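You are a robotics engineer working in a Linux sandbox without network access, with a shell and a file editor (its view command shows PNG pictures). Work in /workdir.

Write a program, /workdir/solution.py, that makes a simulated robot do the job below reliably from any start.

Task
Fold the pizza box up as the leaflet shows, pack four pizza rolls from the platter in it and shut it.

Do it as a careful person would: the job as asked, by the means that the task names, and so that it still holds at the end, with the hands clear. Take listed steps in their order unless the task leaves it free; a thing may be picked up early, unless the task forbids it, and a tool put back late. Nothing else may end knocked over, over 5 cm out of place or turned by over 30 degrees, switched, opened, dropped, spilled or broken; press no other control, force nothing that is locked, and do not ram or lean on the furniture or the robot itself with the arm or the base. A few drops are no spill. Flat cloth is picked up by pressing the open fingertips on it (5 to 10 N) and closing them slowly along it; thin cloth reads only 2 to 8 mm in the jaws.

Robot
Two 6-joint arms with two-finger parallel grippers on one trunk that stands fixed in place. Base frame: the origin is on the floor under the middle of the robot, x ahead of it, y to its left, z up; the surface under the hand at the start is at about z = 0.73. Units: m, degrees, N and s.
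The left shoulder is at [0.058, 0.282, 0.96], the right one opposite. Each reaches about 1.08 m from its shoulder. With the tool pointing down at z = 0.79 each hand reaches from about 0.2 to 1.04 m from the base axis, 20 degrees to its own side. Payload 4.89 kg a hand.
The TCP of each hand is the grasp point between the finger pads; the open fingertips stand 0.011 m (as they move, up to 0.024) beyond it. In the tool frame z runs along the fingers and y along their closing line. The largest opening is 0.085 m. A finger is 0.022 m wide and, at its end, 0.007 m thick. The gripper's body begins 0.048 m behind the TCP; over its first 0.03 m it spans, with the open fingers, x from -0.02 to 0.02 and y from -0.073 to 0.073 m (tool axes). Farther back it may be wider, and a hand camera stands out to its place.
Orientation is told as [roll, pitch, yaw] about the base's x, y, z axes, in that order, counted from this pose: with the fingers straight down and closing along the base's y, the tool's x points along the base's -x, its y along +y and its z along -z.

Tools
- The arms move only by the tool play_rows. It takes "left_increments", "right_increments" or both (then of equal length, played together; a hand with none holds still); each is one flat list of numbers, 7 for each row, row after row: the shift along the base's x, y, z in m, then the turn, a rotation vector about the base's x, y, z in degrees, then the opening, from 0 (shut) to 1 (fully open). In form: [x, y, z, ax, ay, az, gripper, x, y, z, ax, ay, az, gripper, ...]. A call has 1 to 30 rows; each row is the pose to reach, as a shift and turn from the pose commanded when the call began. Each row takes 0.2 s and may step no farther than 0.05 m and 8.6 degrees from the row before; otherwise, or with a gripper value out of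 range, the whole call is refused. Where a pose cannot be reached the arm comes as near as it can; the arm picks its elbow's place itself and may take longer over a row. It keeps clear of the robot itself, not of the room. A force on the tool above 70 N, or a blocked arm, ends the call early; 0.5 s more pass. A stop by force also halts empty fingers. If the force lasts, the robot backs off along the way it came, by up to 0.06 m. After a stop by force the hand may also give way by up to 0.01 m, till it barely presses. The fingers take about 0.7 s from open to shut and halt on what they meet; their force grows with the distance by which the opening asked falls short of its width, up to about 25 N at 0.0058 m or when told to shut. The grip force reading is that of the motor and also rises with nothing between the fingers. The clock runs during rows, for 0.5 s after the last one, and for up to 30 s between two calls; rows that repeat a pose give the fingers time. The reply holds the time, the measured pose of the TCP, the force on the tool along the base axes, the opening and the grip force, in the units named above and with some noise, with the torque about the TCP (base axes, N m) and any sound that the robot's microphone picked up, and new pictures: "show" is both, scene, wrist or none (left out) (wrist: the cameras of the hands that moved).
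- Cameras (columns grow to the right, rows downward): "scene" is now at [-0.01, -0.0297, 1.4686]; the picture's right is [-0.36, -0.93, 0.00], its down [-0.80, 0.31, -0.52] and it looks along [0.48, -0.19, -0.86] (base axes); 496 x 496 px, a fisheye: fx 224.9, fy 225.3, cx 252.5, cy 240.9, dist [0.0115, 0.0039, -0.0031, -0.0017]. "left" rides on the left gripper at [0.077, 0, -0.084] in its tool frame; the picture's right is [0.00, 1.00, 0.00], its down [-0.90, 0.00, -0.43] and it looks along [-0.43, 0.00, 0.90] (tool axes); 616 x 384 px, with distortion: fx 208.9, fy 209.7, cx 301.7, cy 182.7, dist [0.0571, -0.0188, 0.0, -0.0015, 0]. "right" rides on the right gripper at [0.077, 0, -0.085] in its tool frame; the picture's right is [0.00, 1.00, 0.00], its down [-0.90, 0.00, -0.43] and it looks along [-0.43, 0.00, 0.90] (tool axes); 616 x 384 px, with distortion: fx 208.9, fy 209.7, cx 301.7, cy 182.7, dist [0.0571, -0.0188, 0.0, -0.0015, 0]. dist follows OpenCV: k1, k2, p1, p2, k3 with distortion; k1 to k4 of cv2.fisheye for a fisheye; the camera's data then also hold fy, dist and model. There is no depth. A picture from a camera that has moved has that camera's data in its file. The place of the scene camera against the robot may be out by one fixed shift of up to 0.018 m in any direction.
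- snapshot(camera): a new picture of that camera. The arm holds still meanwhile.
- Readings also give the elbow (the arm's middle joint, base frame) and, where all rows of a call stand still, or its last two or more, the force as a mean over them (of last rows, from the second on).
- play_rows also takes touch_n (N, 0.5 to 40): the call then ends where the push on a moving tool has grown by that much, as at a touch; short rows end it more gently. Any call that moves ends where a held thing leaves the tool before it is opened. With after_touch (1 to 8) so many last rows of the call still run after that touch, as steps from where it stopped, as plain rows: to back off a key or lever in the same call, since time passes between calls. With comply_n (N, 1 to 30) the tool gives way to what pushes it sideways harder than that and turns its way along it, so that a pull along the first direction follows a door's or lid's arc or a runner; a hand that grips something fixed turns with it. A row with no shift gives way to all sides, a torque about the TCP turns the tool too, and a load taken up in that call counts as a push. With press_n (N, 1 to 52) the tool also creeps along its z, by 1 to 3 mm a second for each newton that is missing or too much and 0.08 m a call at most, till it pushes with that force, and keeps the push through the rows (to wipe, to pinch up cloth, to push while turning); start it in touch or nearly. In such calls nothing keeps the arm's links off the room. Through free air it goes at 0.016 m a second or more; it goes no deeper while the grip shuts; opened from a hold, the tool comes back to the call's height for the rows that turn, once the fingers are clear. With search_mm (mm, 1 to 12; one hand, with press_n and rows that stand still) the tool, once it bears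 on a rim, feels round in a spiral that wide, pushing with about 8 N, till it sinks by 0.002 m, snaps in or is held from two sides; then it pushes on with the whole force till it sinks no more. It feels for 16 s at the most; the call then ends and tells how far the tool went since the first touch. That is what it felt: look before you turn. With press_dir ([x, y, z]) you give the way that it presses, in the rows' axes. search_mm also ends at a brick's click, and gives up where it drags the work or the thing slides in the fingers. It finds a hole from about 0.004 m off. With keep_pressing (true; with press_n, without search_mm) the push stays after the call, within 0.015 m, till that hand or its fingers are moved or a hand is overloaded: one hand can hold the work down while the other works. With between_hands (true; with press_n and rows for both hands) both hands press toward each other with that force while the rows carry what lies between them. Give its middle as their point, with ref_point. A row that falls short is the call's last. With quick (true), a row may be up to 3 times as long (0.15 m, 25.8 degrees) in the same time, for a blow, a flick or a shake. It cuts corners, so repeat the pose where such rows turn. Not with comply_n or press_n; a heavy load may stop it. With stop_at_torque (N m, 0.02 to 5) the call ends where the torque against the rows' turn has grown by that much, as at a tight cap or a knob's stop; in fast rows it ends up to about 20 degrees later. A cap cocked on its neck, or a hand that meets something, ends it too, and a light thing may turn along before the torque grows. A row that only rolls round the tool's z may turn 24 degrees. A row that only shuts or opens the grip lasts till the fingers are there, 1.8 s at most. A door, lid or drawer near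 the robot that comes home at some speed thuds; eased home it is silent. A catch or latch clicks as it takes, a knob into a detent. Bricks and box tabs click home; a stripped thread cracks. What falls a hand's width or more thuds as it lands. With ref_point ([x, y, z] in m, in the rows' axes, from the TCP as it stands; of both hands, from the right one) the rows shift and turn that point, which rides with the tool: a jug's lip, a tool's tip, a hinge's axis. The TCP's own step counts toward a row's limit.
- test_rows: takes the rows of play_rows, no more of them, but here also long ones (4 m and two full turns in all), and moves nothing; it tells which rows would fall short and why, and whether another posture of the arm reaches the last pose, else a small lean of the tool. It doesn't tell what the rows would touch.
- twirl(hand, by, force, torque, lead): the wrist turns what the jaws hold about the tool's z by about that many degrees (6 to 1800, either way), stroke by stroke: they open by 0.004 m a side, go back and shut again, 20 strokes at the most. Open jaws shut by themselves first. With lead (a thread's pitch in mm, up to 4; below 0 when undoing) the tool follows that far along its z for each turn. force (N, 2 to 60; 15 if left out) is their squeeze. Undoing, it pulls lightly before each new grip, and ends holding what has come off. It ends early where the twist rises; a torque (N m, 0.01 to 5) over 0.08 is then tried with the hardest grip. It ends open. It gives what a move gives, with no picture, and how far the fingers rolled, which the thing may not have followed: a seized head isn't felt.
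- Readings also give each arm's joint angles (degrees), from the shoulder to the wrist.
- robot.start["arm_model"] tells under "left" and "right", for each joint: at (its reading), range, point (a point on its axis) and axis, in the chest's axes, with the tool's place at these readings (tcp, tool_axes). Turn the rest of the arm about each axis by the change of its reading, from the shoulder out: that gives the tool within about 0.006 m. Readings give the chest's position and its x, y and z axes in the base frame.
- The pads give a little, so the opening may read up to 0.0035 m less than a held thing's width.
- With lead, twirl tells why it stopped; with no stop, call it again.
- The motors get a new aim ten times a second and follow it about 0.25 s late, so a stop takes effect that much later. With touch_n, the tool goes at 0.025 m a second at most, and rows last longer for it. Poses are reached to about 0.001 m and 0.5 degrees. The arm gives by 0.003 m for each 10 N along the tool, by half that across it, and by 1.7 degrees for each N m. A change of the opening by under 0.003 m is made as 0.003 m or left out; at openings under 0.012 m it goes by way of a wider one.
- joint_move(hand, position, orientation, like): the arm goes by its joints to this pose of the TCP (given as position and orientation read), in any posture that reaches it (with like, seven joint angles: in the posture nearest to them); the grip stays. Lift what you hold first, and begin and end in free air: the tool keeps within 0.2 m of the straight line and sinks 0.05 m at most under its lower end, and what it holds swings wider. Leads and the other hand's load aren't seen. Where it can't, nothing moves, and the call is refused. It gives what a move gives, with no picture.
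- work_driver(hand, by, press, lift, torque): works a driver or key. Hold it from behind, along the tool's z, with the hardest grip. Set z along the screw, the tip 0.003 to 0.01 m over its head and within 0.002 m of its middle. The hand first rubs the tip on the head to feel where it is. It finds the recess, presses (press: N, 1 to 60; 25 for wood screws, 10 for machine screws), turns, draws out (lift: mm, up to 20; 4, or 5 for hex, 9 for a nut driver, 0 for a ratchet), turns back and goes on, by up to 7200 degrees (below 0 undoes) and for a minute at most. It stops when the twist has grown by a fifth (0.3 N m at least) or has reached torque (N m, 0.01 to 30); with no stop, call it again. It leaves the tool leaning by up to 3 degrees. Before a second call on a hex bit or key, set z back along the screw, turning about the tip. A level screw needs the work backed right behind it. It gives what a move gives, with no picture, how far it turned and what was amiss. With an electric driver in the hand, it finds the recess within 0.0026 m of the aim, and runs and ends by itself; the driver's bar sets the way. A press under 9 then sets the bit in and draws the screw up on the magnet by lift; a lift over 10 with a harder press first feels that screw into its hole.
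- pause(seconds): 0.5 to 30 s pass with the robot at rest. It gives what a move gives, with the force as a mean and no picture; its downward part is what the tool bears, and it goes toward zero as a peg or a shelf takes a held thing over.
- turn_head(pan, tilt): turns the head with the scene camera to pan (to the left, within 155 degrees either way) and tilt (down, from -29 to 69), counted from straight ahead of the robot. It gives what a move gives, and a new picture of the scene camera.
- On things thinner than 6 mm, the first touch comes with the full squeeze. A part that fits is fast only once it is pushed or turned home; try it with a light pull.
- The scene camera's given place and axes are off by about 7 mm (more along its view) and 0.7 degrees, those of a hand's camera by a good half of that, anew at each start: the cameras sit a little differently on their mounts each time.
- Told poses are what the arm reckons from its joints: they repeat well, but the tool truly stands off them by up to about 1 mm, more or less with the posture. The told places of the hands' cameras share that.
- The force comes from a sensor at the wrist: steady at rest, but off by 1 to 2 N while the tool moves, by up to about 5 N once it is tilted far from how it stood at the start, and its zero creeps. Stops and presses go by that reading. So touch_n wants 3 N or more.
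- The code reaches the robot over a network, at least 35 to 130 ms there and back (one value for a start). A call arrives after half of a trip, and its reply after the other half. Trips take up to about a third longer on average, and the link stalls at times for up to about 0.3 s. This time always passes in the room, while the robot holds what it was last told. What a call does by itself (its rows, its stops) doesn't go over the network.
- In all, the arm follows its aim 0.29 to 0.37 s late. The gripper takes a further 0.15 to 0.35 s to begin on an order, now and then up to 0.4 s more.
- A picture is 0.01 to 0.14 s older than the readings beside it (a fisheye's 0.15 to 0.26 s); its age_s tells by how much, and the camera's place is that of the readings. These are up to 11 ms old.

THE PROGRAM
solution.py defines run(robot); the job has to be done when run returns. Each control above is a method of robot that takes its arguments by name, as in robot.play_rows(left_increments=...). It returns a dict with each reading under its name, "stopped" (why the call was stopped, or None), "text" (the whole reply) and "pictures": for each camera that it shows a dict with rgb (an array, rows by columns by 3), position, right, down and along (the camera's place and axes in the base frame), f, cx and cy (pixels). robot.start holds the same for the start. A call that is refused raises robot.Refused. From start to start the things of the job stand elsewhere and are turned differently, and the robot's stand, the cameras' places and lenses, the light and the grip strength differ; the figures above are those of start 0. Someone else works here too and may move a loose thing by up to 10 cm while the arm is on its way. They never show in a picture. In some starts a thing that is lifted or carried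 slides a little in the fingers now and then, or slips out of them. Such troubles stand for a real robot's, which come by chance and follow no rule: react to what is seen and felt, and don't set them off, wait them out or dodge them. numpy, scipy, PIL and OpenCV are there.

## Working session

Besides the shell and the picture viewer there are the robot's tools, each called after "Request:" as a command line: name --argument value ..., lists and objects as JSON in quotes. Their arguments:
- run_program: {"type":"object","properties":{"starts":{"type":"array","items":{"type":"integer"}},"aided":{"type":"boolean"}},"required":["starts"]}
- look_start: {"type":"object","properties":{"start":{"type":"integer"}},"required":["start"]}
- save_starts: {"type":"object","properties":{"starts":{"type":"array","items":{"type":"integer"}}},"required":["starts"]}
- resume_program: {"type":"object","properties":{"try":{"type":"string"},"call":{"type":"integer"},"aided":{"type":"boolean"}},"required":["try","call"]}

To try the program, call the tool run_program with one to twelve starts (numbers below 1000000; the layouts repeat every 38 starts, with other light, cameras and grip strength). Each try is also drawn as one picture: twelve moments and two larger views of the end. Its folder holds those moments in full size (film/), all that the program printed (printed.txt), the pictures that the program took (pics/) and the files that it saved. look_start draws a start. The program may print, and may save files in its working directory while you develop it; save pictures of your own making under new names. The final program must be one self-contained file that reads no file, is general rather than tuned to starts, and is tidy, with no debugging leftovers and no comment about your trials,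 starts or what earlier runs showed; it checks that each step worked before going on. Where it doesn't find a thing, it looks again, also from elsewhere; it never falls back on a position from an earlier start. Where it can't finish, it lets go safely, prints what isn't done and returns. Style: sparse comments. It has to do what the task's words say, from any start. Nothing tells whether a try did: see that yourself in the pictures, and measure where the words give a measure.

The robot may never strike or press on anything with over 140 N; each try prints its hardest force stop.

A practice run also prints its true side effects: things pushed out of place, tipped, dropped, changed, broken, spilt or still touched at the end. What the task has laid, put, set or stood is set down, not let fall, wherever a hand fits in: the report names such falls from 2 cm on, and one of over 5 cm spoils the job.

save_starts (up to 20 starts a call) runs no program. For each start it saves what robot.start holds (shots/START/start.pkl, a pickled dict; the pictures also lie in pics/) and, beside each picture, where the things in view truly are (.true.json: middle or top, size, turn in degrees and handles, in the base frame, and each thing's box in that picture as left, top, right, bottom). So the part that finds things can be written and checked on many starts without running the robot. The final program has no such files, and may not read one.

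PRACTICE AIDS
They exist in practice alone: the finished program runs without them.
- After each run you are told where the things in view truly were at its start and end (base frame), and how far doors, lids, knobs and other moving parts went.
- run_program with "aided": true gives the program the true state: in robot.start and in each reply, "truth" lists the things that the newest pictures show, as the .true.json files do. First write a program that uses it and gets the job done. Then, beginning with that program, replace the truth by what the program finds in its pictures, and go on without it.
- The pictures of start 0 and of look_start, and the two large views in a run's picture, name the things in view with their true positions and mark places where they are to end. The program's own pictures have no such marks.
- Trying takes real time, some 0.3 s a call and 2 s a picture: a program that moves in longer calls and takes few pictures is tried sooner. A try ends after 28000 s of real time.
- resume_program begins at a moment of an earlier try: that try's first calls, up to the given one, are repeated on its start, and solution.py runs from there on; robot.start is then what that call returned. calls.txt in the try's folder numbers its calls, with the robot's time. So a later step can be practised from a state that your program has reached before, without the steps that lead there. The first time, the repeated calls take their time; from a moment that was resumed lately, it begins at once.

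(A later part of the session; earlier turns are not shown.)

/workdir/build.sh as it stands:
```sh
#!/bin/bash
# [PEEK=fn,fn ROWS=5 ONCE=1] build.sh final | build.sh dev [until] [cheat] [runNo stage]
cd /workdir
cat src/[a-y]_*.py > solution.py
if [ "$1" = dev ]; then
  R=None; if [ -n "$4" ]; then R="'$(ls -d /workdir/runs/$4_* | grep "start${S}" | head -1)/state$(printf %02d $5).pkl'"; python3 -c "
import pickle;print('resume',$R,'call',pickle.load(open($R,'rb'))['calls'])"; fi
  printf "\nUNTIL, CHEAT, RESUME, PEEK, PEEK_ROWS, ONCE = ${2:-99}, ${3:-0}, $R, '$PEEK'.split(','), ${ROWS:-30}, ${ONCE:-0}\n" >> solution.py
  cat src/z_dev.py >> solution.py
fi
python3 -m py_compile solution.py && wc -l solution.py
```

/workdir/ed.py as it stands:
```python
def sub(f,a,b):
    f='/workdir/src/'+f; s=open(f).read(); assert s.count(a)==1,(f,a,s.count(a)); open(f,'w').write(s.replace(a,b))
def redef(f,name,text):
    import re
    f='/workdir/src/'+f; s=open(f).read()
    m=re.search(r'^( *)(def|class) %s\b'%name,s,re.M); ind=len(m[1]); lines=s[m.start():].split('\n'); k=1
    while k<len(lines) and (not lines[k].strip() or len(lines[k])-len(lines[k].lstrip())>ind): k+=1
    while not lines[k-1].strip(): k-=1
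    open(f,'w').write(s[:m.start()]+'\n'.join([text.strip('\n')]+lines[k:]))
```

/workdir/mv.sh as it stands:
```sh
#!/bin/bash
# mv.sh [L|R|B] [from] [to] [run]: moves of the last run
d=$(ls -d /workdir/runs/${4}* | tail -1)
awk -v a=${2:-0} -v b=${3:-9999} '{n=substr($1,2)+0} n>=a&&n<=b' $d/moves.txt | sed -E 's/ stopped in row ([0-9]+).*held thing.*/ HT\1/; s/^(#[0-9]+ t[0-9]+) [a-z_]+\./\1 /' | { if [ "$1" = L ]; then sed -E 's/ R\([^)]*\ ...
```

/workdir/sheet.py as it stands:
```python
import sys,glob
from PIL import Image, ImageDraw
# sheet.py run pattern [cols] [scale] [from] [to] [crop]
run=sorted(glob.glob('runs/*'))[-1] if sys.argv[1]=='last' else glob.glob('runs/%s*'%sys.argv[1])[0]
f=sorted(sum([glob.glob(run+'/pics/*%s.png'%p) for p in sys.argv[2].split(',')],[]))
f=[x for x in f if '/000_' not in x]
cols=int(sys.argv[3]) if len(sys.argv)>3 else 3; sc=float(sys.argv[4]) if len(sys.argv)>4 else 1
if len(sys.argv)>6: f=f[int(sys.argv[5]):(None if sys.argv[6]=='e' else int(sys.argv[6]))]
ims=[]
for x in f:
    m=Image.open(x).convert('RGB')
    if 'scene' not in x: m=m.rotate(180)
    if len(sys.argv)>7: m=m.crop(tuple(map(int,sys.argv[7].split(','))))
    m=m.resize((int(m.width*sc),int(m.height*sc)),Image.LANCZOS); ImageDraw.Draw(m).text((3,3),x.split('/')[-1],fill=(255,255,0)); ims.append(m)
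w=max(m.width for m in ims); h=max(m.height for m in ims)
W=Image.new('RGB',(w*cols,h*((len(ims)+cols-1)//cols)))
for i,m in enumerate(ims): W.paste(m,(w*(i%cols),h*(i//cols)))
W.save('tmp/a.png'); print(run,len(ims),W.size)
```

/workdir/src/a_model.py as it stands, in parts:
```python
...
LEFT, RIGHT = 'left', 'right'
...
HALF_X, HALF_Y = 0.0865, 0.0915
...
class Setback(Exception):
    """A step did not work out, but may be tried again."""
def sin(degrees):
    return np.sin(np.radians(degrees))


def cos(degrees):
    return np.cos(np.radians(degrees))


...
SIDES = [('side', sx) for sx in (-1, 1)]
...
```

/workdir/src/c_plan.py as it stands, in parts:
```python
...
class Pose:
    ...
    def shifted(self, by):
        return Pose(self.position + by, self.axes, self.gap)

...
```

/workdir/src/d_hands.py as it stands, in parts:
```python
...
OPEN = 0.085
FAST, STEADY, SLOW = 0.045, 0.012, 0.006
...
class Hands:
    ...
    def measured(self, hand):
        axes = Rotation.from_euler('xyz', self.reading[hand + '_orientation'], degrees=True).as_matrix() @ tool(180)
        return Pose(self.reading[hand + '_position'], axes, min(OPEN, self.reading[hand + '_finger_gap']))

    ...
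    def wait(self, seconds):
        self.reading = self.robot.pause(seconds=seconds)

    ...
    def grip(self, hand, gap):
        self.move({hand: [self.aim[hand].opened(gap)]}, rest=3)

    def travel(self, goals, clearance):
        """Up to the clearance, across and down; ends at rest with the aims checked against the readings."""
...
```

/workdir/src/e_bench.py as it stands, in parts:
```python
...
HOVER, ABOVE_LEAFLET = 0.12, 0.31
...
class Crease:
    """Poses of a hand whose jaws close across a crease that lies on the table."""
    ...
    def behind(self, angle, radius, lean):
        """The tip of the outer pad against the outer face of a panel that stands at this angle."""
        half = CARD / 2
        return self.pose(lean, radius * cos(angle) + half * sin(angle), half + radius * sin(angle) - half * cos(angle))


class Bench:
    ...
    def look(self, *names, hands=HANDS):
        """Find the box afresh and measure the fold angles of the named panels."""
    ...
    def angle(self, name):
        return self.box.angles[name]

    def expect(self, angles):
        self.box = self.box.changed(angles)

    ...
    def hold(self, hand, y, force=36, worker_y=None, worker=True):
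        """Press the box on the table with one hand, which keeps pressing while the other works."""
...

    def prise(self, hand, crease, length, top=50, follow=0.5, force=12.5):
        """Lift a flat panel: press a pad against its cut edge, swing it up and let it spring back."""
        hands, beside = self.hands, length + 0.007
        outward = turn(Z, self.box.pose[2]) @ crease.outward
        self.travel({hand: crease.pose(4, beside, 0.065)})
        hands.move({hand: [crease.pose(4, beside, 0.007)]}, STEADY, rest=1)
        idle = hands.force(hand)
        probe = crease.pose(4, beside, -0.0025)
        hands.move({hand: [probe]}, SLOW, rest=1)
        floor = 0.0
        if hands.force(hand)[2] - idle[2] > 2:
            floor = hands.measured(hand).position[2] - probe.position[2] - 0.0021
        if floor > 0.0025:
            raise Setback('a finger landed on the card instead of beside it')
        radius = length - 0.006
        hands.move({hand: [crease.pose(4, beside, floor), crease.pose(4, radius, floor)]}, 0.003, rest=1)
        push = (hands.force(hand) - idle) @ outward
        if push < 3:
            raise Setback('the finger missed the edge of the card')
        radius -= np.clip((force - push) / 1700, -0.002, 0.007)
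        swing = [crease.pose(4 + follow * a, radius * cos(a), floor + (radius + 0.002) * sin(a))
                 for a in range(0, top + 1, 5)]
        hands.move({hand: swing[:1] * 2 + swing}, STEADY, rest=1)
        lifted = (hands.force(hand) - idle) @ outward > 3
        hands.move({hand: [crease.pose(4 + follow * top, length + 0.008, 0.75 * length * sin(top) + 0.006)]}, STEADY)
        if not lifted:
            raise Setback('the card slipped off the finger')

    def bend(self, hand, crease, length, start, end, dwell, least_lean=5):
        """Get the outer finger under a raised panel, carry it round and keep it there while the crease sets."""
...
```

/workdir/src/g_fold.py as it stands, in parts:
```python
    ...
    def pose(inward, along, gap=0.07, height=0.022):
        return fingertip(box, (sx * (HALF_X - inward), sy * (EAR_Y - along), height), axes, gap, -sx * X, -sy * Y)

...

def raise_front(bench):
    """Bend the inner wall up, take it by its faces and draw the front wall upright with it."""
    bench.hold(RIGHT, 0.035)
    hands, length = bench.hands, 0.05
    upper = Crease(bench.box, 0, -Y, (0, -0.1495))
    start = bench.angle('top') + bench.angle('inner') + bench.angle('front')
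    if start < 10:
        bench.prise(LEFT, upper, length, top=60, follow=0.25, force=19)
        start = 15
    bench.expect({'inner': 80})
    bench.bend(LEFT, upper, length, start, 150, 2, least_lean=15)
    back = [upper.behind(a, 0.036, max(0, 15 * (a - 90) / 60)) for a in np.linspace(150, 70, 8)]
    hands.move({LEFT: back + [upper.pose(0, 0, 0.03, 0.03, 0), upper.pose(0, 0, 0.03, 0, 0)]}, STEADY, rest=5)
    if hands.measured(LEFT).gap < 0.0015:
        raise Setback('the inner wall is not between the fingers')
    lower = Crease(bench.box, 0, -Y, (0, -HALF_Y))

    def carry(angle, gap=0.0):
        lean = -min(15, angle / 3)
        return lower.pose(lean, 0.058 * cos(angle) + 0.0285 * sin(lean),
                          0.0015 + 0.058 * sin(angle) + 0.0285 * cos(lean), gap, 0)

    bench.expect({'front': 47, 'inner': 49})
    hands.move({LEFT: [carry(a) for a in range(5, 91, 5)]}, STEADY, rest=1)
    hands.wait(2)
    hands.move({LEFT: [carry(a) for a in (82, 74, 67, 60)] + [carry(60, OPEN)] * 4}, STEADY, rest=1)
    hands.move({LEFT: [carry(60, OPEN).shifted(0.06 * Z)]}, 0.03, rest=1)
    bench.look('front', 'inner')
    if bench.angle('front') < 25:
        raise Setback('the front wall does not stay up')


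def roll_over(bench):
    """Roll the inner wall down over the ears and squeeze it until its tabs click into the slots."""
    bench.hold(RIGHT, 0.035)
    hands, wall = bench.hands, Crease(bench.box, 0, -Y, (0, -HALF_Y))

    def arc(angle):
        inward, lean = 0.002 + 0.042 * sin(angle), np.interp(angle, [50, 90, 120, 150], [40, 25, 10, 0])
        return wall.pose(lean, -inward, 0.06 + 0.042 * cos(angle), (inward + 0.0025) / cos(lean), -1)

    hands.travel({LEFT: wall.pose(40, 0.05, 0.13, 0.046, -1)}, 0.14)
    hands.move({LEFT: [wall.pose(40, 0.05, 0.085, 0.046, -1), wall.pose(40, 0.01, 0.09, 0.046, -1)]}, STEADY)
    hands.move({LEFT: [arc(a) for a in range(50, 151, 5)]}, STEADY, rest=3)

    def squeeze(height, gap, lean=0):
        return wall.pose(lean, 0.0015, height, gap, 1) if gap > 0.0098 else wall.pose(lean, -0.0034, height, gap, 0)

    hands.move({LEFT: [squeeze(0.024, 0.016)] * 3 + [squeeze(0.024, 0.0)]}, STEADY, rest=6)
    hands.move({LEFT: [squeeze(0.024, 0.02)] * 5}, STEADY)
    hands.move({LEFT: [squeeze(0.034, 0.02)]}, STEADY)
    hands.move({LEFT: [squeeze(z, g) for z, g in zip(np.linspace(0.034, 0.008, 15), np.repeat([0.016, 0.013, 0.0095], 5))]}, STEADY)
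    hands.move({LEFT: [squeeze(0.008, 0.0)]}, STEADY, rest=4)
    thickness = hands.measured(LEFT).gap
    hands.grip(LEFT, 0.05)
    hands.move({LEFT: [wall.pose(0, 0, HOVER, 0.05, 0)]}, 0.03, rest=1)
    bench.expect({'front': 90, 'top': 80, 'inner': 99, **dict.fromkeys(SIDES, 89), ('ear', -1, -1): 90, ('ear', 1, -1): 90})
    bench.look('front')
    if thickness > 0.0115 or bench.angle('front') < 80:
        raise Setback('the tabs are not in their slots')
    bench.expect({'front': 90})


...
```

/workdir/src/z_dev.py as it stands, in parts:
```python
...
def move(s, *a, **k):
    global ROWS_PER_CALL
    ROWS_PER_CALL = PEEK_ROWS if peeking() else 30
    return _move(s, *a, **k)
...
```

Request:
resume_program --try "036_start25" --call 106 --aided true

```text
start 25: the program ran to its end; ended at 271 s after 24 calls; force stops 0; side effects: none; picture: runs/037_start25/film.png
truly, at the start (base frame, m): pizza box middle [0.645, -0.137, 0.731], turned 144.0 degrees; pizza roll middle [0.817, 0.108, 0.745], turned 124.0 degrees; pizza box inside top [0.644, -0.138, 0.733], turned 144.0 degrees; pizza roll middle [0.866, 0.176, 0.745], turned 54.0 degrees; pizza roll middle [0.941, 0.122, 0.745], turned -166.0 degrees; pizza roll middle [0.892, 0.054, 0.745], turned -96.0 degrees; pizza box back wall middle [0.576, -0.231, 0.731], turned to -0.0 degrees (shut 90.0, open 0.0); pizza box left back ear middle [0.667, -0.297, 0.731], turned to 0.0 degrees (shut 90.0, open 0.0); pizza box lid middle [0.51, -0.322, 0.731], turned to 0.0 degrees (shut 90.0, open 0.0); pizza box left lid wing middle [0.59, -0.385, 0.731], turned to 0.0 degrees (shut 90.0, open 0.0); pizza box left side middle [0.736, -0.203, 0.731], turned to 0.0 degrees (shut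 90.0, open 0.0); pizza box right back ear middle [0.486, -0.165, 0.731], turned to 0.0 degrees (shut 90.0, open 0.0); pizza box right lid wing middle [0.426, -0.264, 0.731], turned to 0.0 degrees (shut 90.0, open 0.0); pizza box right side middle [0.555, -0.07, 0.731], turned to 0.0 degrees (shut 90.0, open 0.0); pizza box lid flap middle [0.446, -0.408, 0.731], turned to 0.0 degrees (shut 90.0, open 0.0); pizza box leaflet middle [0.91, -0.307, 0.863], turned -118.0 degrees
truly, at the end (base frame, m): pizza box middle [0.634, -0.099, 0.732], turned 151.0 degrees; pizza roll middle [0.817, 0.108, 0.745], turned 124.0 degrees; pizza box inside top [0.633, -0.101, 0.733], turned 151.0 degrees; pizza roll middle [0.866, 0.176, 0.745], turned 54.0 degrees; pizza roll middle [0.941, 0.122, 0.745], turned -166.0 degrees; pizza roll middle [0.892, 0.054, 0.745], turned -96.0 degrees; pizza box inner wall middle [0.683, -0.009, 0.792], turned to 68.3 degrees (shut 90.0, open 0.0); pizza box wall top middle [0.693, 0.009, 0.775], turned to 26.5 degrees (shut 90.0, open 0.0); pizza box front wall middle [0.685, -0.005, 0.752], turned to 52.0 degrees (shut 90.0, open 0.0); pizza box left front ear middle [0.728, -0.049, 0.759], turned to 88.2 degrees (shut 90.0, open 0.0); pizza box left back ear middle [0.643, -0.205, 0.758], turned to 89.4 degrees (shut 90.0, open 0.0); pizza box right back ear middle [0.538, -0.149, 0.759], turned to 87.5 degrees (shut 90.0, open 0.0); pizza box right front ear middle [0.625, 0.007, 0.759], turned to 88.0 degrees (shut 90.0, open 0.0); pizza box back wall middle [0.577, -0.202, 0.732], turned to -0.0 degrees (shut 90.0, open 0.0); pizza box lid middle [0.523, -0.3, 0.731], turned to 0.0 degrees (shut 90.0, open 0.0); pizza box left lid wing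 middle [0.61, -0.352, 0.732], turned to 0.0 degrees (shut 90.0, open 0.0)
truly, parts that move: pizza box back wall turns from 90 (shut) to 0 (open) degrees: -0 at the start, -0 to -0 on the way, -0 at the end; pizza box left back ear turns from 90 (shut) to 0 (open) degrees: 0 at the start, 0 to 89.5 on the way, 89.4 at the end; pizza box lid turns from 90 (shut) to 0 (open) degrees: 0 at the start, 0 to 0 on the way, 0 at the end; pizza box left lid wing turns from 90 (shut) to 0 (open) degrees: 0 at the start, 0 to 0 on the way, 0 at the end; pizza box left side turns from 90 (shut) to 0 (open) degrees: 0 at the start, 0 to 87.8 on the way, 86.9 at the end; pizza box right back ear turns from 90 (shut) to 0 (open) degrees: 0 at the start, 0 to 87.6 on the way, 87.5 at the end; pizza box right lid wing turns from 90 (shut) to 0 (open) degrees: 0 at the start, 0 to 0 on the way, 0 at the end; pizza box right side turns from 90 (shut) to 0 (open) degrees: 0 at the start, 0 to 87.8 on the way, 86.8 at the end
[8] #106 t218 roll the front wall over [  0.634  -0.1   150.914]
  #128 t263 roll_over LOST IW=99/68 WT=80/26 FW=90/52 BAD 0.9s
roll the front wall over: the tabs are not in their slots
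Not done: roll the front wall over
```

```bash
cd /workdir; ./mv.sh L 113
```

```text
#113 t231 roll_over L(-1.7 -74.4 49.5) F(8.1 1.2 33.3) g44.4 box(0 0 0) IW=95
#114 t233 roll_over L(-1.7 -86.2 32.0) F(-0.3 -12.3 11.4) g40.0 box(-0 -0 0) LFE=91 RFE=91 LS=87 RS=87 IW=115 WT=40
#115 t235 roll_over L(-1.6 -81.1 29.1) F(-0.0 0.7 6.7) g34.4 box(-0 -0 0) LFE=90 RFE=90 IW=118 WT=35 FW=90
#116 t237 roll_over L(-1.4 -82.0 29.0) F(-2.3 13.5 6.7) g34.4 box(-0 -0 0)
#117 t239 roll_over L(-1.4 -82.3 29.1) F(-2.3 13.0 6.9) g34.4 box(-0 -1 0)
#118 t241 roll_over L(-1.4 -82.3 29.1) F(-0.7 3.1 6.4) g34.4 box(-0 -1 0) IW=119
#119 t242 roll_over L(-0.4 -81.2 36.5) F(1.1 1.5 2.1) g34.4 box(-0 -1 0) IW=115 WT=29 FW=88 HT1
#120 t244 roll_over L(-0.2 -84.4 30.0) F(2.9 3.4 7.5) g34.4 box(-0 -1 0) IW=125 WT=31 FW=90
#121 t246 roll_over L(-0.5 -84.5 27.2) F(4.4 7.5 18.9) g35.2 box(-0 -1 0) WT=37
#122 t247 roll_over L(-0.8 -84.8 20.0) F(5.8 10.2 22.4) g35.2 box(-0 -1 0) LS=88 RS=88 IW=122 WT=47
#123 t254 roll_over L(-1.1 -84.9 19.8) F(5.2 9.9 22.8) g35.2 box(-0 -1 0) IW=119 WT=50
#124 t261 grip L(-1.6 -85.5 24.7) F(-0.1 -0.0 4.4) g55.2 box(-0 -1 0) IW=110 WT=38 FW=88
#125 t262 roll_over L(0.4 -91.5 93.0) F(0.4 -0.3 0.0) g50.8 box(-0 -1 0) LFE=88 RFE=88 IW=69 WT=26 FW=52 HT4
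#126 t263 roll_over L(0.0 -91.6 120.4) F(-0.3 0.3 0.1) g50.0 box(-0 -1 0)
#129 t266 let_go L(-0.6 -90.5 119.4) F(0.2 0.2 -0.4) g50.0 HT5
#130 t271 travel L(0.8 -139.4 170.6) F(-0.5 0.2 0.0) g50.0
```

```bash
cd /workdir && ./mv.sh L 107 113; python3 sheet.py 037 left 4 1.0 2 14 130,0,490,300
```

```text
#107 t221 travel L(0.3 -158.8 114.7) F(-0.7 -0.3 -0.2) g46.4
#108 t222 roll_over L(-0.1 -150.1 72.1) F(-0.8 -0.4 -0.3) g46.4 box(0 -0 -0) LBE=89 RBE=88 LFE=91 RFE=89 LS=82 RS=82 IW=51 FW=47
#109 t224 roll_over L(-0.2 -119.8 75.8) F(-0.4 -1.5 -0.5) g46.0 box(-0 -0 0) IW=60 FW=59
#110 t226 roll_over L(-0.6 -75.9 71.1) F(1.4 -2.0 2.4) g50.4 box(-0 -0 0) IW=66 WT=3 FW=86
#111 t228 roll_over L(-1.0 -72.5 57.6) F(-0.1 -3.7 3.5) g52.0 box(-0 -0 0) LFE=97 RFE=97 IW=74 WT=5 FW=91
#112 t229 roll_over L(-1.0 -73.4 48.1) F(2.3 -3.5 8.6) g50.0 box(-0 -0 0) LFE=103 RFE=102 IW=92 WT=7
#113 t231 roll_over L(-1.7 -74.4 49.5) F(8.1 1.2 33.3) g44.4 box(0 0 0) IW=95
runs/037_start25 12 (1440, 900)
```

View /workdir/tmp/a.png

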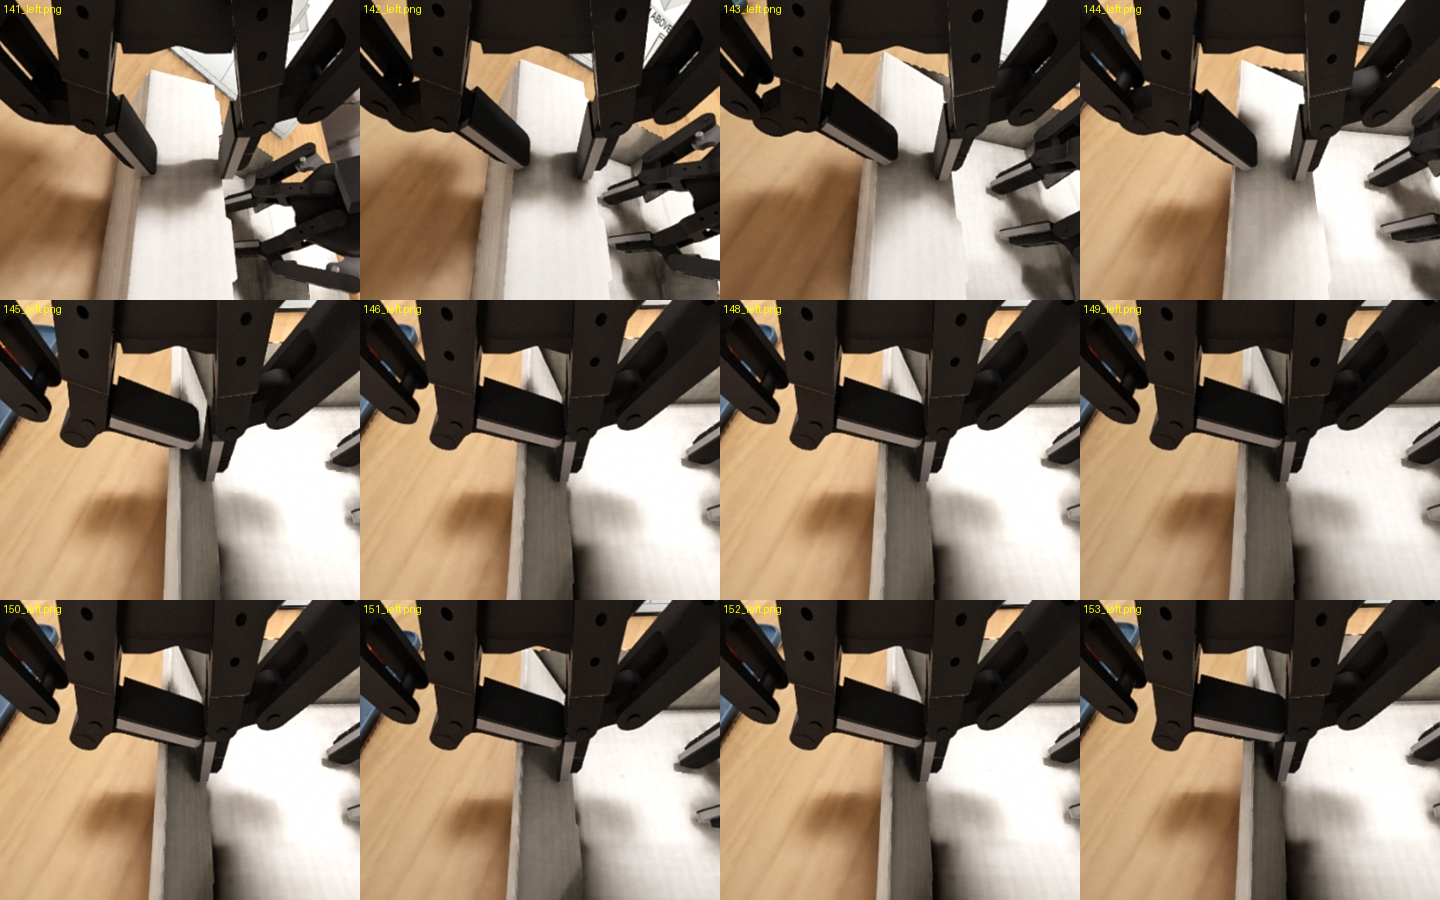

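```bash
cd /workdir
python3 - <<'EOF'
from ed import *
redef('g_fold.py','roll_over','''
def roll_over(bench):
    """Roll the inner wall down over the ears and squeeze it until its tabs click into the slots."""
    bench.hold(RIGHT, 0.035)
    hands, wall = bench.hands, Crease(bench.box, 0, -Y, (0, -HALF_Y))

    def arc(angle, back=0.0):
        """The outer fingertip behind the front wall and the inner one on the inner wall."""
        low = np.interp(angle, [45, 90, 120, 140], [0.042, 0.036, 0.032, 0.03])
        across, rise = 0.0045 + 0.04 * sin(angle), 0.06 + 0.04 * cos(angle) - low
        return wall.pose(np.degrees(np.arctan2(rise, across)), 0.0025 + back, low, np.hypot(across, rise))

    def squeeze(height, gap):
        return wall.pose(0, max(gap, 0.0098) / -2 + 0.0015, height, gap, 0)

    hands.travel({LEFT: arc(45, 0.085).shifted(0.04 * Z)}, 0.14)
    hands.move({LEFT: [arc(45, 0.085)] + [arc(a) for a in range(45, 141, 5)]}, STEADY, rest=2)
    hands.move({LEFT: [squeeze(0.03, 0.02)] * 4}, STEADY)
    hands.move({LEFT: [squeeze(z, g) for z, g in zip(np.linspace(0.03, 0.008, 15), np.repeat([0.016, 0.013, 0.0095], 5))]}, STEADY)
    hands.move({LEFT: [squeeze(0.008, 0.0)]}, STEADY, rest=4)
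    thickness = hands.measured(LEFT).gap
    hands.move({LEFT: [squeeze(0.012, 0.02)] * 5}, STEADY)
    hands.grip(LEFT, 0.05)
    hands.move({LEFT: [wall.pose(0, 0, HOVER, 0.05, 0)]}, 0.03, rest=1)
    bench.expect({'front': 90, 'top': 80, 'inner': 99, **dict.fromkeys(SIDES, 89), ('ear', -1, -1): 90, ('ear', 1, -1): 90})
    bench.look('front')
    if thickness > 0.0115 or bench.angle('front') < 80:
        raise Setback('the tabs are not in their slots')
    bench.expect({'front': 90})
''')
EOF
PEEK=roll_over ROWS=5 ONCE=1 ./build.sh dev 9 1 036 8
```

```text
resume /workdir/runs/036_start25/state08.pkl call 106
1284 solution.py
```

Request:
resume_program --try "036_start25" --call 106 --aided true

```text
start 25: the program ran to its end; ended at 262 s after 21 calls; force stops 0; side effects: none; picture: runs/038_start25/film.png
truly, at the start (base frame, m): pizza box middle [0.645, -0.137, 0.731], turned 144.0 degrees; pizza roll middle [0.817, 0.108, 0.745], turned 124.0 degrees; pizza box inside top [0.644, -0.138, 0.733], turned 144.0 degrees; pizza roll middle [0.866, 0.176, 0.745], turned 54.0 degrees; pizza roll middle [0.941, 0.122, 0.745], turned -166.0 degrees; pizza roll middle [0.892, 0.054, 0.745], turned -96.0 degrees; pizza box back wall middle [0.576, -0.231, 0.731], turned to -0.0 degrees (shut 90.0, open 0.0); pizza box left back ear middle [0.667, -0.297, 0.731], turned to 0.0 degrees (shut 90.0, open 0.0); pizza box lid middle [0.51, -0.322, 0.731], turned to 0.0 degrees (shut 90.0, open 0.0); pizza box left lid wing middle [0.59, -0.385, 0.731], turned to 0.0 degrees (shut 90.0, open 0.0); pizza box left side middle [0.736, -0.203, 0.731], turned to 0.0 degrees (shut 90.0, open 0.0); pizza box right back ear middle [0.486,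 -0.165, 0.731], turned to 0.0 degrees (shut 90.0, open 0.0); pizza box right lid wing middle [0.426, -0.264, 0.731], turned to 0.0 degrees (shut 90.0, open 0.0); pizza box right side middle [0.555, -0.07, 0.731], turned to 0.0 degrees (shut 90.0, open 0.0); pizza box lid flap middle [0.446, -0.408, 0.731], turned to 0.0 degrees (shut 90.0, open 0.0); pizza box leaflet middle [0.91, -0.307, 0.863], turned -118.0 degrees
truly, at the end (base frame, m): pizza box middle [0.634, -0.099, 0.732], turned 151.0 degrees; pizza roll middle [0.817, 0.108, 0.745], turned 124.0 degrees; pizza box inside top [0.633, -0.1, 0.733], turned 151.0 degrees; pizza roll middle [0.866, 0.176, 0.745], turned 54.0 degrees; pizza roll middle [0.941, 0.122, 0.745], turned -166.0 degrees; pizza roll middle [0.892, 0.054, 0.745], turned -96.0 degrees; pizza box inner wall middle [0.684, -0.007, 0.792], turned to 73.2 degrees (shut 90.0, open 0.0); pizza box wall top middle [0.693, 0.01, 0.775], turned to 20.9 degrees (shut 90.0, open 0.0); pizza box front wall middle [0.685, -0.005, 0.752], turned to 51.8 degrees (shut 90.0, open 0.0); pizza box right back ear middle [0.539, -0.149, 0.759], turned to 87.5 degrees (shut 90.0, open 0.0); pizza box right front ear middle [0.625, 0.008, 0.759], turned to 88.4 degrees (shut 90.0, open 0.0); pizza box left back ear middle [0.643, -0.205, 0.758], turned to 89.4 degrees (shut 90.0, open 0.0); pizza box left front ear middle [0.728, -0.049, 0.759], turned to 88.4 degrees (shut 90.0, open 0.0); pizza box back wall middle [0.577, -0.202, 0.732], turned to 0.1 degrees (shut 90.0, open 0.0); pizza box lid middle [0.523, -0.3, 0.732], turned to -0.1 degrees (shut 90.0, open 0.0); pizza box left lid wing middle [0.611, -0.352, 0.732], turned to 0.0 degrees (shut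 90.0, open 0.0)
truly, parts that move: pizza box back wall turns from 90 (shut) to 0 (open) degrees: -0 at the start, -0 to 0.1 on the way, 0.1 at the end; pizza box left back ear turns from 90 (shut) to 0 (open) degrees: 0 at the start, 0 to 89.4 on the way, 89.4 at the end; pizza box lid turns from 90 (shut) to 0 (open) degrees: 0 at the start, -0.1 to 0 on the way, -0.1 at the end; pizza box left lid wing turns from 90 (shut) to 0 (open) degrees: 0 at the start, 0 to 0 on the way, 0 at the end; pizza box left side turns from 90 (shut) to 0 (open) degrees: 0 at the start, 0 to 90.6 on the way, 86.9 at the end; pizza box right back ear turns from 90 (shut) to 0 (open) degrees: 0 at the start, 0 to 87.5 on the way, 87.5 at the end; pizza box right lid wing turns from 90 (shut) to 0 (open) degrees: 0 at the start, 0 to 0 on the way, 0 at the end; pizza box right side turns from 90 (shut) to 0 (open) degrees: 0 at the start, 0 to 90.6 on the way, 86.8 at the end
[8] #106 t218 roll the front wall over [  0.634  -0.1   150.914]
  #125 t253 roll_over LOST IW=99/73 WT=80/21 FW=90/52 BAD 0.9s
roll the front wall over: the tabs are not in their slots
Not done: roll the front wall over
```

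```bash
cd /workdir; ./mv.sh L
```

```text
#107 t221 travel L(-0.1 -163.4 105.0) F(-0.8 -0.4 0.1) g57.2
#108 t223 roll_over L(-0.3 -151.6 65.4) F(-0.8 -0.6 -0.3) g57.2 box(0 -0 -0) LBE=89 RBE=88 LFE=91 RFE=89 LS=82 RS=82 IW=51 FW=47
#109 t225 roll_over L(-0.5 -98.7 65.7) F(-1.0 -1.1 -0.5) g57.2 box(-0 -0 0) IW=66 WT=2 FW=67
#110 t227 roll_over L(-0.2 -76.8 63.8) F(0.9 -5.2 6.9) g58.4 box(-0 -0 0) WT=-2 FW=83
#111 t229 roll_over L(-0.5 -74.0 55.0) F(1.8 -5.5 8.8) g55.2 box(-0 -0 0) IW=85
#112 t231 roll_over L(-0.5 -76.5 46.7) F(1.7 -8.6 11.1) g49.2 box(-0 -0 0) IW=108 WT=-3 FW=79
#113 t234 roll_over L(-0.5 -76.7 38.7) F(1.7 -1.4 10.2) g46.8 box(-0 -0 0) LFE=89 LS=87 RS=87 IW=117 WT=2 FW=82
#114 t235 roll_over L(-0.8 -77.3 37.1) F(2.9 2.3 11.9) g46.8 box(-0 -0 0) IW=119 WT=3
#115 t237 roll_over L(-0.8 -77.1 36.1) F(0.5 10.9 7.5) g46.0 box(-0 -0 0) RS=88
#116 t239 roll_over L(-0.9 -77.5 29.9) F(-0.2 16.0 6.6) g42.4 box(-0 -1 0) LS=90 RS=90 IW=127 FW=84
#117 t242 roll_over L(-0.2 -85.0 14.0) F(0.7 -8.4 1.2) g19.6 box(-0 -2 0) IW=132 WT=31 FW=91 HT5
#118 t244 roll_over L(-0.2 -88.0 13.8) F(3.0 -7.7 9.4) g13.6 box(-0 -2 0) IW=126 WT=46
#119 t245 roll_over L(-0.3 -88.1 13.7) F(1.8 -9.0 10.8) g13.2 box(-0 -2 0) WT=48
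#120 t247 roll_over L(-0.5 -90.1 13.0) F(2.9 -11.6 10.6) g9.2 box(-0 -2 0) LS=91 RS=91 IW=122 WT=57
#121 t249 roll_over L(-0.6 -82.9 13.0) F(0.4 -8.0 2.6) g21.6 box(-0 -1 0) LS=88 RS=89 IW=119 WT=42
#122 t252 grip L(-0.9 -82.9 16.6) F(-0.7 1.0 0.3) g50.0 box(-0 -1 0) RS=88 IW=104 WT=37 FW=87
#123 t253 roll_over L(0.1 -88.5 119.6) F(-0.1 0.3 0.0) g49.6 box(0 -2 0) LS=87 IW=73 WT=21 FW=52
#126 t256 let_go L(-0.8 -87.0 119.1) F(-0.3 0.3 -0.3) g49.6 HT5
#127 t262 travel L(0.6 -140.0 170.9) F(-0.4 -0.2 -0.3) g49.6
```

```bash
cd /workdir && python3 sheet.py 038 left 4 1.0 1 13 130,0,490,300
```

```text
runs/038_start25 12 (1440, 900)
```

View /workdir/tmp/a.png

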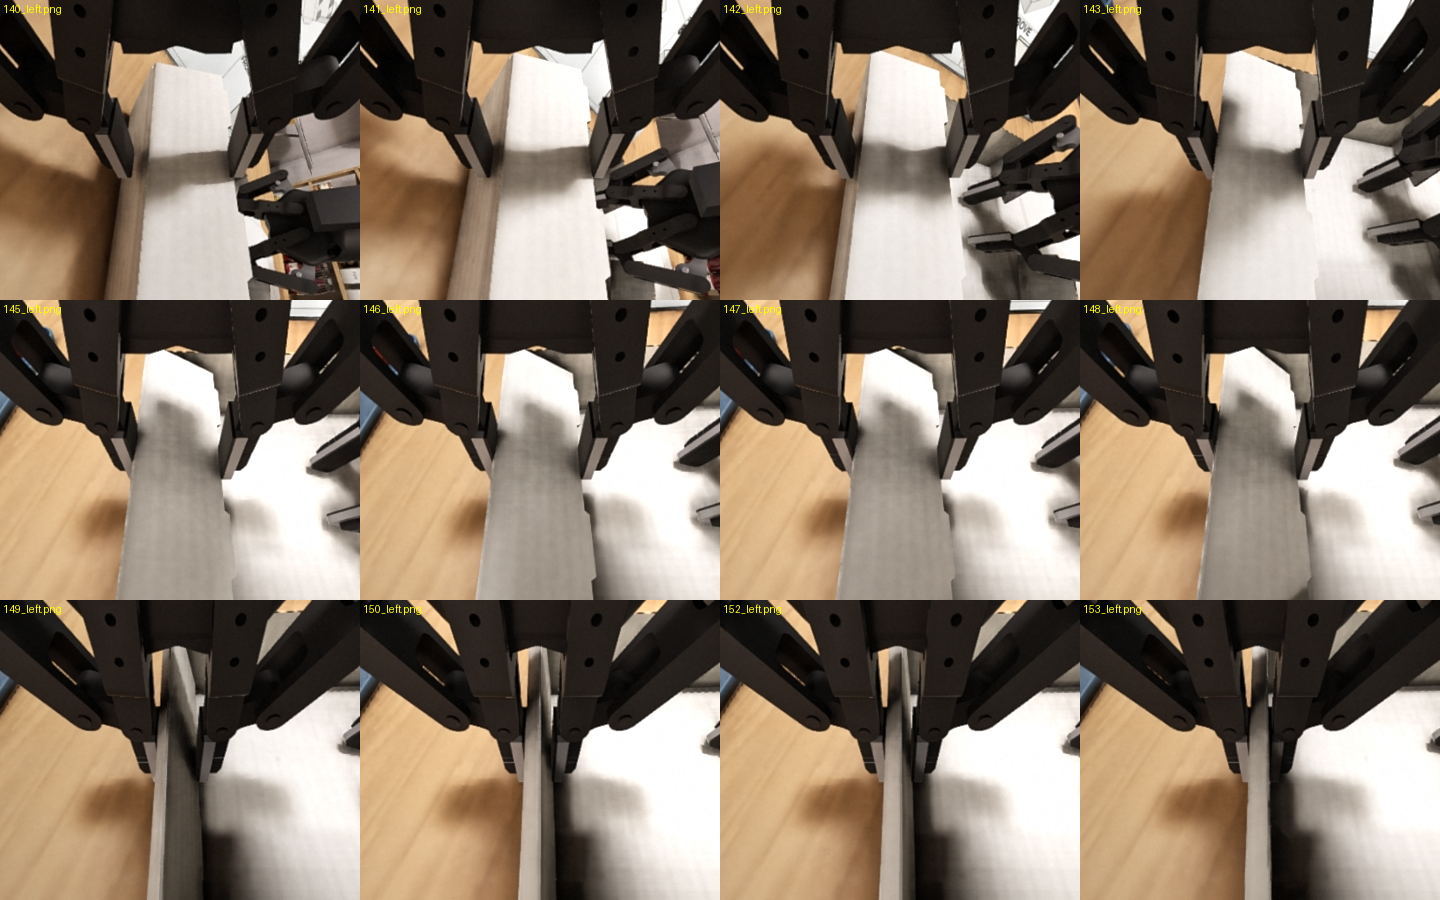

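```bash
cd /workdir
python3 - <<'EOF'
from ed import *
sub('e_bench.py','top=50, follow=0.5, force=12.5):','top=50, follow=0.5, ease=0.0):')
sub('e_bench.py','radius -= np.clip((force - push) / 1700, -0.002, 0.007)','radius -= np.clip((12.5 - push) / 1700, -0.002, 0.004)')
sub('e_bench.py',"""        swing = [crease.pose(4 + follow * a, radius * cos(a), floor + (radius + 0.002) * sin(a))
                 for a in range(0, top + 1, 5)]
""","""        angles = np.arange(0, top + 1, 5)
        swing = [crease.pose(4 + follow * a, r * cos(a), floor + (r + 0.002) * sin(a))
                 for a, r in zip(angles, radius + np.interp(angles, [10, 30], [0, ease]))]
""")
redef('g_fold.py','raise_front','''
def raise_front(bench):
    """Bend the inner wall up, take it by its faces and draw the front wall upright with it."""
    bench.hold(RIGHT, 0.035)
    hands, length = bench.hands, 0.055
    upper = Crease(bench.box, 0, -Y, (0, -0.1445))
    start = bench.angle('top') + bench.angle('inner') + bench.angle('front')
    if start < 10:
        # a light push makes the lower of the two creases give, which the tabs need to reach their slots
        bench.prise(LEFT, upper, length, top=60, follow=0.25, ease=0.0025)
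        start = 15
    bench.expect({'top': 83, 'inner': 6})
    bench.bend(LEFT, upper, length, start, 160, 2, least_lean=15)
    back = [upper.behind(a, 0.04, max(0, 15 * (a - 90) / 70)) for a in np.linspace(160, 70, 8)]
    hands.move({LEFT: back + [upper.pose(0, 0, 0.035, 0.03, 0), upper.pose(0, 0, 0.035, 0, 0)]}, STEADY, rest=5)
    if hands.measured(LEFT).gap < 0.0015:
        raise Setback('the inner wall is not between the fingers')
    lower = Crease(bench.box, 0, -Y, (0, -HALF_Y))

    def carry(angle, gap=0.0):
        lean = -min(15, angle / 3)
        return lower.pose(lean, 0.053 * cos(angle) + 0.0335 * sin(lean),
                          0.0015 + 0.053 * sin(angle) + 0.0335 * cos(lean), gap, 0)

    bench.expect({'front': 48, 'top': 42, 'inner': 6})
    hands.move({LEFT: [carry(a) for a in range(5, 91, 5)]}, STEADY, rest=1)
    hands.wait(2)
    hands.move({LEFT: [carry(a) for a in (82, 74, 67, 60)] + [carry(60, OPEN)] * 4}, STEADY, rest=1)
    hands.move({LEFT: [carry(60, OPEN).shifted(0.06 * Z)]}, 0.03, rest=1)
    bench.look('front', 'top')
    if bench.angle('front') < 25:
        raise Setback('the front wall does not stay up')
''')
sub('g_fold.py',"""        low = np.interp(angle, [45, 90, 120, 140], [0.042, 0.036, 0.032, 0.03])
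        across, rise = 0.0045 + 0.04 * sin(angle), 0.06 + 0.04 * cos(angle) - low
""","""        low = np.interp(angle, [40, 90, 120, 150], [0.04, 0.033, 0.027, 0.02])
        across, rise = 0.0045 + 0.038 * sin(angle), 0.053 + 0.038 * cos(angle) - low
""")
sub('g_fold.py',"""    hands.travel({LEFT: arc(45, 0.085).shifted(0.04 * Z)}, 0.14)
    hands.move({LEFT: [arc(45, 0.085)] + [arc(a) for a in range(45, 141, 5)]}, STEADY, rest=2)
    hands.move({LEFT: [squeeze(0.03, 0.02)] * 4}, STEADY)
    hands.move({LEFT: [squeeze(z, g) for z, g in zip(np.linspace(0.03, 0.008, 15), np.repeat([0.016, 0.013, 0.0095], 5))]}, STEADY)
    hands.move({LEFT: [squeeze(0.008, 0.0)]}, STEADY, rest=4)
    thickness = hands.measured(LEFT).gap
    hands.move({LEFT: [squeeze(0.012, 0.02)] * 5}, STEADY)
""","""    hands.travel({LEFT: arc(40, 0.085).shifted(0.04 * Z)}, 0.14)
    hands.move({LEFT: [arc(40, 0.085)] + [arc(a) for a in range(40, 151, 5)]}, STEADY, rest=2)
    hands.move({LEFT: [squeeze(0.018, 0.018)] * 3 + [squeeze(0.016, 0.012)] * 3 + [squeeze(0.014, 0)]}, STEADY, rest=5)
    thickness = hands.measured(LEFT).gap
""")
EOF
PEEK=roll_over,prise ROWS=5 ONCE=1 ./build.sh dev 9 1 034 7
```

```text
resume /workdir/runs/034_start25/state07.pkl call 91
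1283 solution.py
```

Request:
resume_program --try "034_start25" --call 91 --aided true

```text
start 25: the program ran to its end; ended at 262 s after 39 calls; force stops 0; side effects: none; picture: runs/039_start25/film.png
truly, at the start (base frame, m): pizza box middle [0.645, -0.137, 0.731], turned 144.0 degrees; pizza roll middle [0.817, 0.108, 0.745], turned 124.0 degrees; pizza box inside top [0.644, -0.138, 0.733], turned 144.0 degrees; pizza roll middle [0.866, 0.176, 0.745], turned 54.0 degrees; pizza roll middle [0.941, 0.122, 0.745], turned -166.0 degrees; pizza roll middle [0.892, 0.054, 0.745], turned -96.0 degrees; pizza box back wall middle [0.576, -0.231, 0.731], turned to -0.0 degrees (shut 90.0, open 0.0); pizza box left back ear middle [0.667, -0.297, 0.731], turned to 0.0 degrees (shut 90.0, open 0.0); pizza box lid middle [0.51, -0.322, 0.731], turned to 0.0 degrees (shut 90.0, open 0.0); pizza box left lid wing middle [0.59, -0.385, 0.731], turned to 0.0 degrees (shut 90.0, open 0.0); pizza box left side middle [0.736, -0.203, 0.731], turned to 0.0 degrees (shut 90.0, open 0.0); pizza box right back ear middle [0.486, -0.165, 0.731], turned to 0.0 degrees (shut 90.0, open 0.0); pizza box right lid wing middle [0.426, -0.264, 0.731], turned to 0.0 degrees (shut 90.0, open 0.0); pizza box right side middle [0.555, -0.07, 0.731], turned to 0.0 degrees (shut 90.0, open 0.0); pizza box lid flap middle [0.446, -0.408, 0.731], turned to 0.0 degrees (shut 90.0, open 0.0); pizza box leaflet middle [0.91, -0.307, 0.863], turned -118.0 degrees
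truly, at the end (base frame, m): pizza box middle [0.633, -0.099, 0.732], turned 151.0 degrees; pizza roll middle [0.817, 0.108, 0.745], turned 124.0 degrees; pizza box inside top [0.633, -0.1, 0.733], turned 151.0 degrees; pizza roll middle [0.866, 0.176, 0.745], turned 54.0 degrees; pizza roll middle [0.941, 0.122, 0.745], turned -166.0 degrees; pizza roll middle [0.892, 0.054, 0.745], turned -96.0 degrees; pizza box inner wall middle [0.682, -0.012, 0.79], turned to 41.3 degrees (shut 90.0, open 0.0); pizza box wall top middle [0.693, 0.009, 0.774], turned to 59.0 degrees (shut 90.0, open 0.0); pizza box front wall middle [0.686, -0.004, 0.751], turned to 50.9 degrees (shut 90.0, open 0.0); pizza box left back ear middle [0.642, -0.205, 0.758], turned to 89.5 degrees (shut 90.0, open 0.0); pizza box right back ear middle [0.538, -0.148, 0.759], turned to 87.6 degrees (shut 90.0, open 0.0); pizza box left front ear middle [0.728, -0.049, 0.759], turned to 88.3 degrees (shut 90.0, open 0.0); pizza box right front ear middle [0.626, 0.008, 0.759], turned to 88.2 degrees (shut 90.0, open 0.0); pizza box back wall middle [0.576, -0.201, 0.732], turned to -0.0 degrees (shut 90.0, open 0.0); pizza box lid middle [0.522, -0.299, 0.731], turned to 0.0 degrees (shut 90.0, open 0.0); pizza box left lid wing middle [0.609, -0.351, 0.732], turned to 0.0 degrees (shut 90.0, open 0.0)
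truly, parts that move: pizza box back wall turns from 90 (shut) to 0 (open) degrees: -0 at the start, -0 to -0 on the way, -0 at the end; pizza box left back ear turns from 90 (shut) to 0 (open) degrees: 0 at the start, 0 to 89.5 on the way, 89.5 at the end; pizza box lid turns from 90 (shut) to 0 (open) degrees: 0 at the start, 0 to 0 on the way, 0 at the end; pizza box left lid wing turns from 90 (shut) to 0 (open) degrees: 0 at the start, 0 to 0 on the way, 0 at the end; pizza box left side turns from 90 (shut) to 0 (open) degrees: 0 at the start, 0 to 90.5 on the way, 86.9 at the end; pizza box right back ear turns from 90 (shut) to 0 (open) degrees: 0 at the start, 0 to 87.6 on the way, 87.6 at the end; pizza box right lid wing turns from 90 (shut) to 0 (open) degrees: 0 at the start, 0 to 0 on the way, 0 at the end; pizza box right side turns from 90 (shut) to 0 (open) degrees: 0 at the start, 0 to 90.4 on the way, 86.8 at the end
[7] #91 t179 raise the front wall [  0.633  -0.099 150.778]
  #111 t222 raise_front 86/153 err -0.8 0.5 0.1 WT=43/46 FW=51/47 1.6s
[8] #111 t222 roll the front wall over [  0.634  -0.1   150.902]
  #127 t253 roll_over LOST IW=99/41 WT=80/59 FW=90/51 BAD 0.9s
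roll the front wall over: the tabs are not in their slots
Not done: roll the front wall over
```

```bash
cd /workdir; ./mv.sh L
```

```text
#92 t183 travel L(0.2 -181.1 66.8) F(-0.1 0.3 0.4) g50.0
#93 t185 prise L(0.1 -181.9 8.8) F(0.1 0.3 0.2) g50.0 box(0 0 0) LBE=90 RBE=88 LFE=91 RFE=89 LS=82 RS=82
#94 t186 prise L(-0.4 -182.0 8.4) F(-0.1 0.2 0.5) g50.0 box(0 0 0)
#95 t187 prise L(-0.1 -182.3 2.1) F(2.4 -0.2 6.6) g50.4 box(0 0 0)
#96 t189 prise L(0.3 -174.7 2.5) F(0.0 -1.3 1.4) g50.0 box(0 0 0)
#97 t190 prise L(0.1 -172.1 2.7) F(1.9 -8.8 0.8) g51.2 box(0 0 0)
#98 t192 prise L(-0.2 -170.8 12.5) F(0.4 -12.2 0.6) g51.6 box(-0 0 0) IW=5 WT=5
#99 t194 prise L(-0.2 -165.0 37.2) F(-0.2 -9.9 2.6) g51.2 box(-0 0 0) IW=12 WT=12 FW=5
#100 t196 prise L(-0.3 -148.4 55.2) F(1.7 -6.9 4.1) g50.8 box(-0 0 0) IW=17 WT=41 FW=-0
#101 t197 prise L(-0.3 -148.1 55.6) F(2.0 -7.0 4.0) g50.8 box(-0 0 0)
#102 t198 prise L(0.0 -184.1 49.6) F(-0.4 -0.1 -0.3) g50.0 box(-0 0 0) IW=4 WT=17
#103 t203 bend L(-0.4 -83.5 24.9) F(0.1 -3.4 2.0) g50.4
#104 t206 wait L(-0.4 -83.3 24.9) F(-0.0 -3.4 2.0) g50.4
#105 t210 raise_front L(-0.2 -143.4 34.5) F(-0.1 3.3 0.4) g2.8
#106 t215 raise_front L(-0.4 -84.3 83.5) F(-1.2 -2.4 -8.9) g2.8
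#107 t217 wait L(-0.5 -83.9 83.8) F(-0.8 -2.2 -8.4) g2.8
#108 t220 raise_front L(0.4 -109.5 79.6) F(0.2 0.9 0.0) g85.2
#109 t222 raise_front L(0.7 -109.5 139.6) F(0.3 1.2 -0.4) g85.2
#112 t227 travel L(0.4 -164.1 101.0) F(-0.7 -0.5 -0.3) g51.2
#113 t228 roll_over L(-0.5 -154.6 61.2) F(-0.5 -0.6 -0.6) g51.2 box(0 -1 -0) WT=46 FW=47
#114 t230 roll_over L(-0.3 -101.6 60.9) F(-0.7 -1.2 -0.4) g51.2 box(0 -1 -0) WT=64 FW=63
#115 t232 roll_over L(-0.7 -77.3 56.9) F(-0.9 -1.5 1.3) g51.2 box(0 -1 -0) RFE=91 IW=6 WT=59 FW=86
#116 t234 roll_over L(-0.7 -74.4 47.7) F(-1.7 -1.1 1.5) g48.8 box(0 -1 -0) LFE=93 RFE=93 LS=86 RS=86 IW=11 WT=76
#117 t236 roll_over L(-0.7 -73.8 37.5) F(0.1 -0.2 2.9) g43.6 box(0 -1 -0) LFE=92 RFE=91 LS=90 RS=90 WT=96 FW=88
#118 t238 roll_over L(-0.8 -77.5 29.9) F(1.3 -0.1 2.6) g34.0 box(0 -1 -0) LFE=90 RFE=90 IW=33 WT=98 HT5
#119 t242 roll_over L(-0.5 -82.4 20.8) F(-2.4 0.2 -1.2) g23.6 box(0 -1 0) IW=58 FW=89 HT5
#120 t243 roll_over L(-0.4 -82.3 20.8) F(-2.4 -0.8 1.3) g23.6 box(0 -1 0)
#121 t245 roll_over L(-0.2 -84.4 21.0) F(-1.1 5.1 9.4) g19.6 box(0 -1 0) IW=71 WT=91
#122 t247 roll_over L(-0.2 -84.5 21.0) F(1.3 6.2 15.2) g19.6 box(0 -1 0) IW=72
#123 t248 roll_over L(-0.2 -84.6 20.9) F(1.5 6.2 15.3) g19.2 box(0 -1 0) WT=90
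#124 t251 grip L(-0.0 -84.5 24.8) F(0.6 1.2 0.7) g50.8 box(0 -1 -0) IW=52 WT=86 FW=87
#125 t253 roll_over L(-0.3 -90.9 120.5) F(0.3 0.1 -0.1) g50.4 box(1 -1 -0) LFE=88 RFE=88 LS=87 RS=87 IW=41 WT=59 FW=51
#128 t255 let_go L(-1.0 -89.9 119.8) F(0.4 0.3 0.0) g50.4 HT4
#129 t256 let_go L(-1.0 -89.9 119.9) F(0.3 0.2 -0.2) g50.4
#130 t262 travel L(0.8 -139.6 171.1) F(-0.2 -0.0 -0.4) g50.4
```

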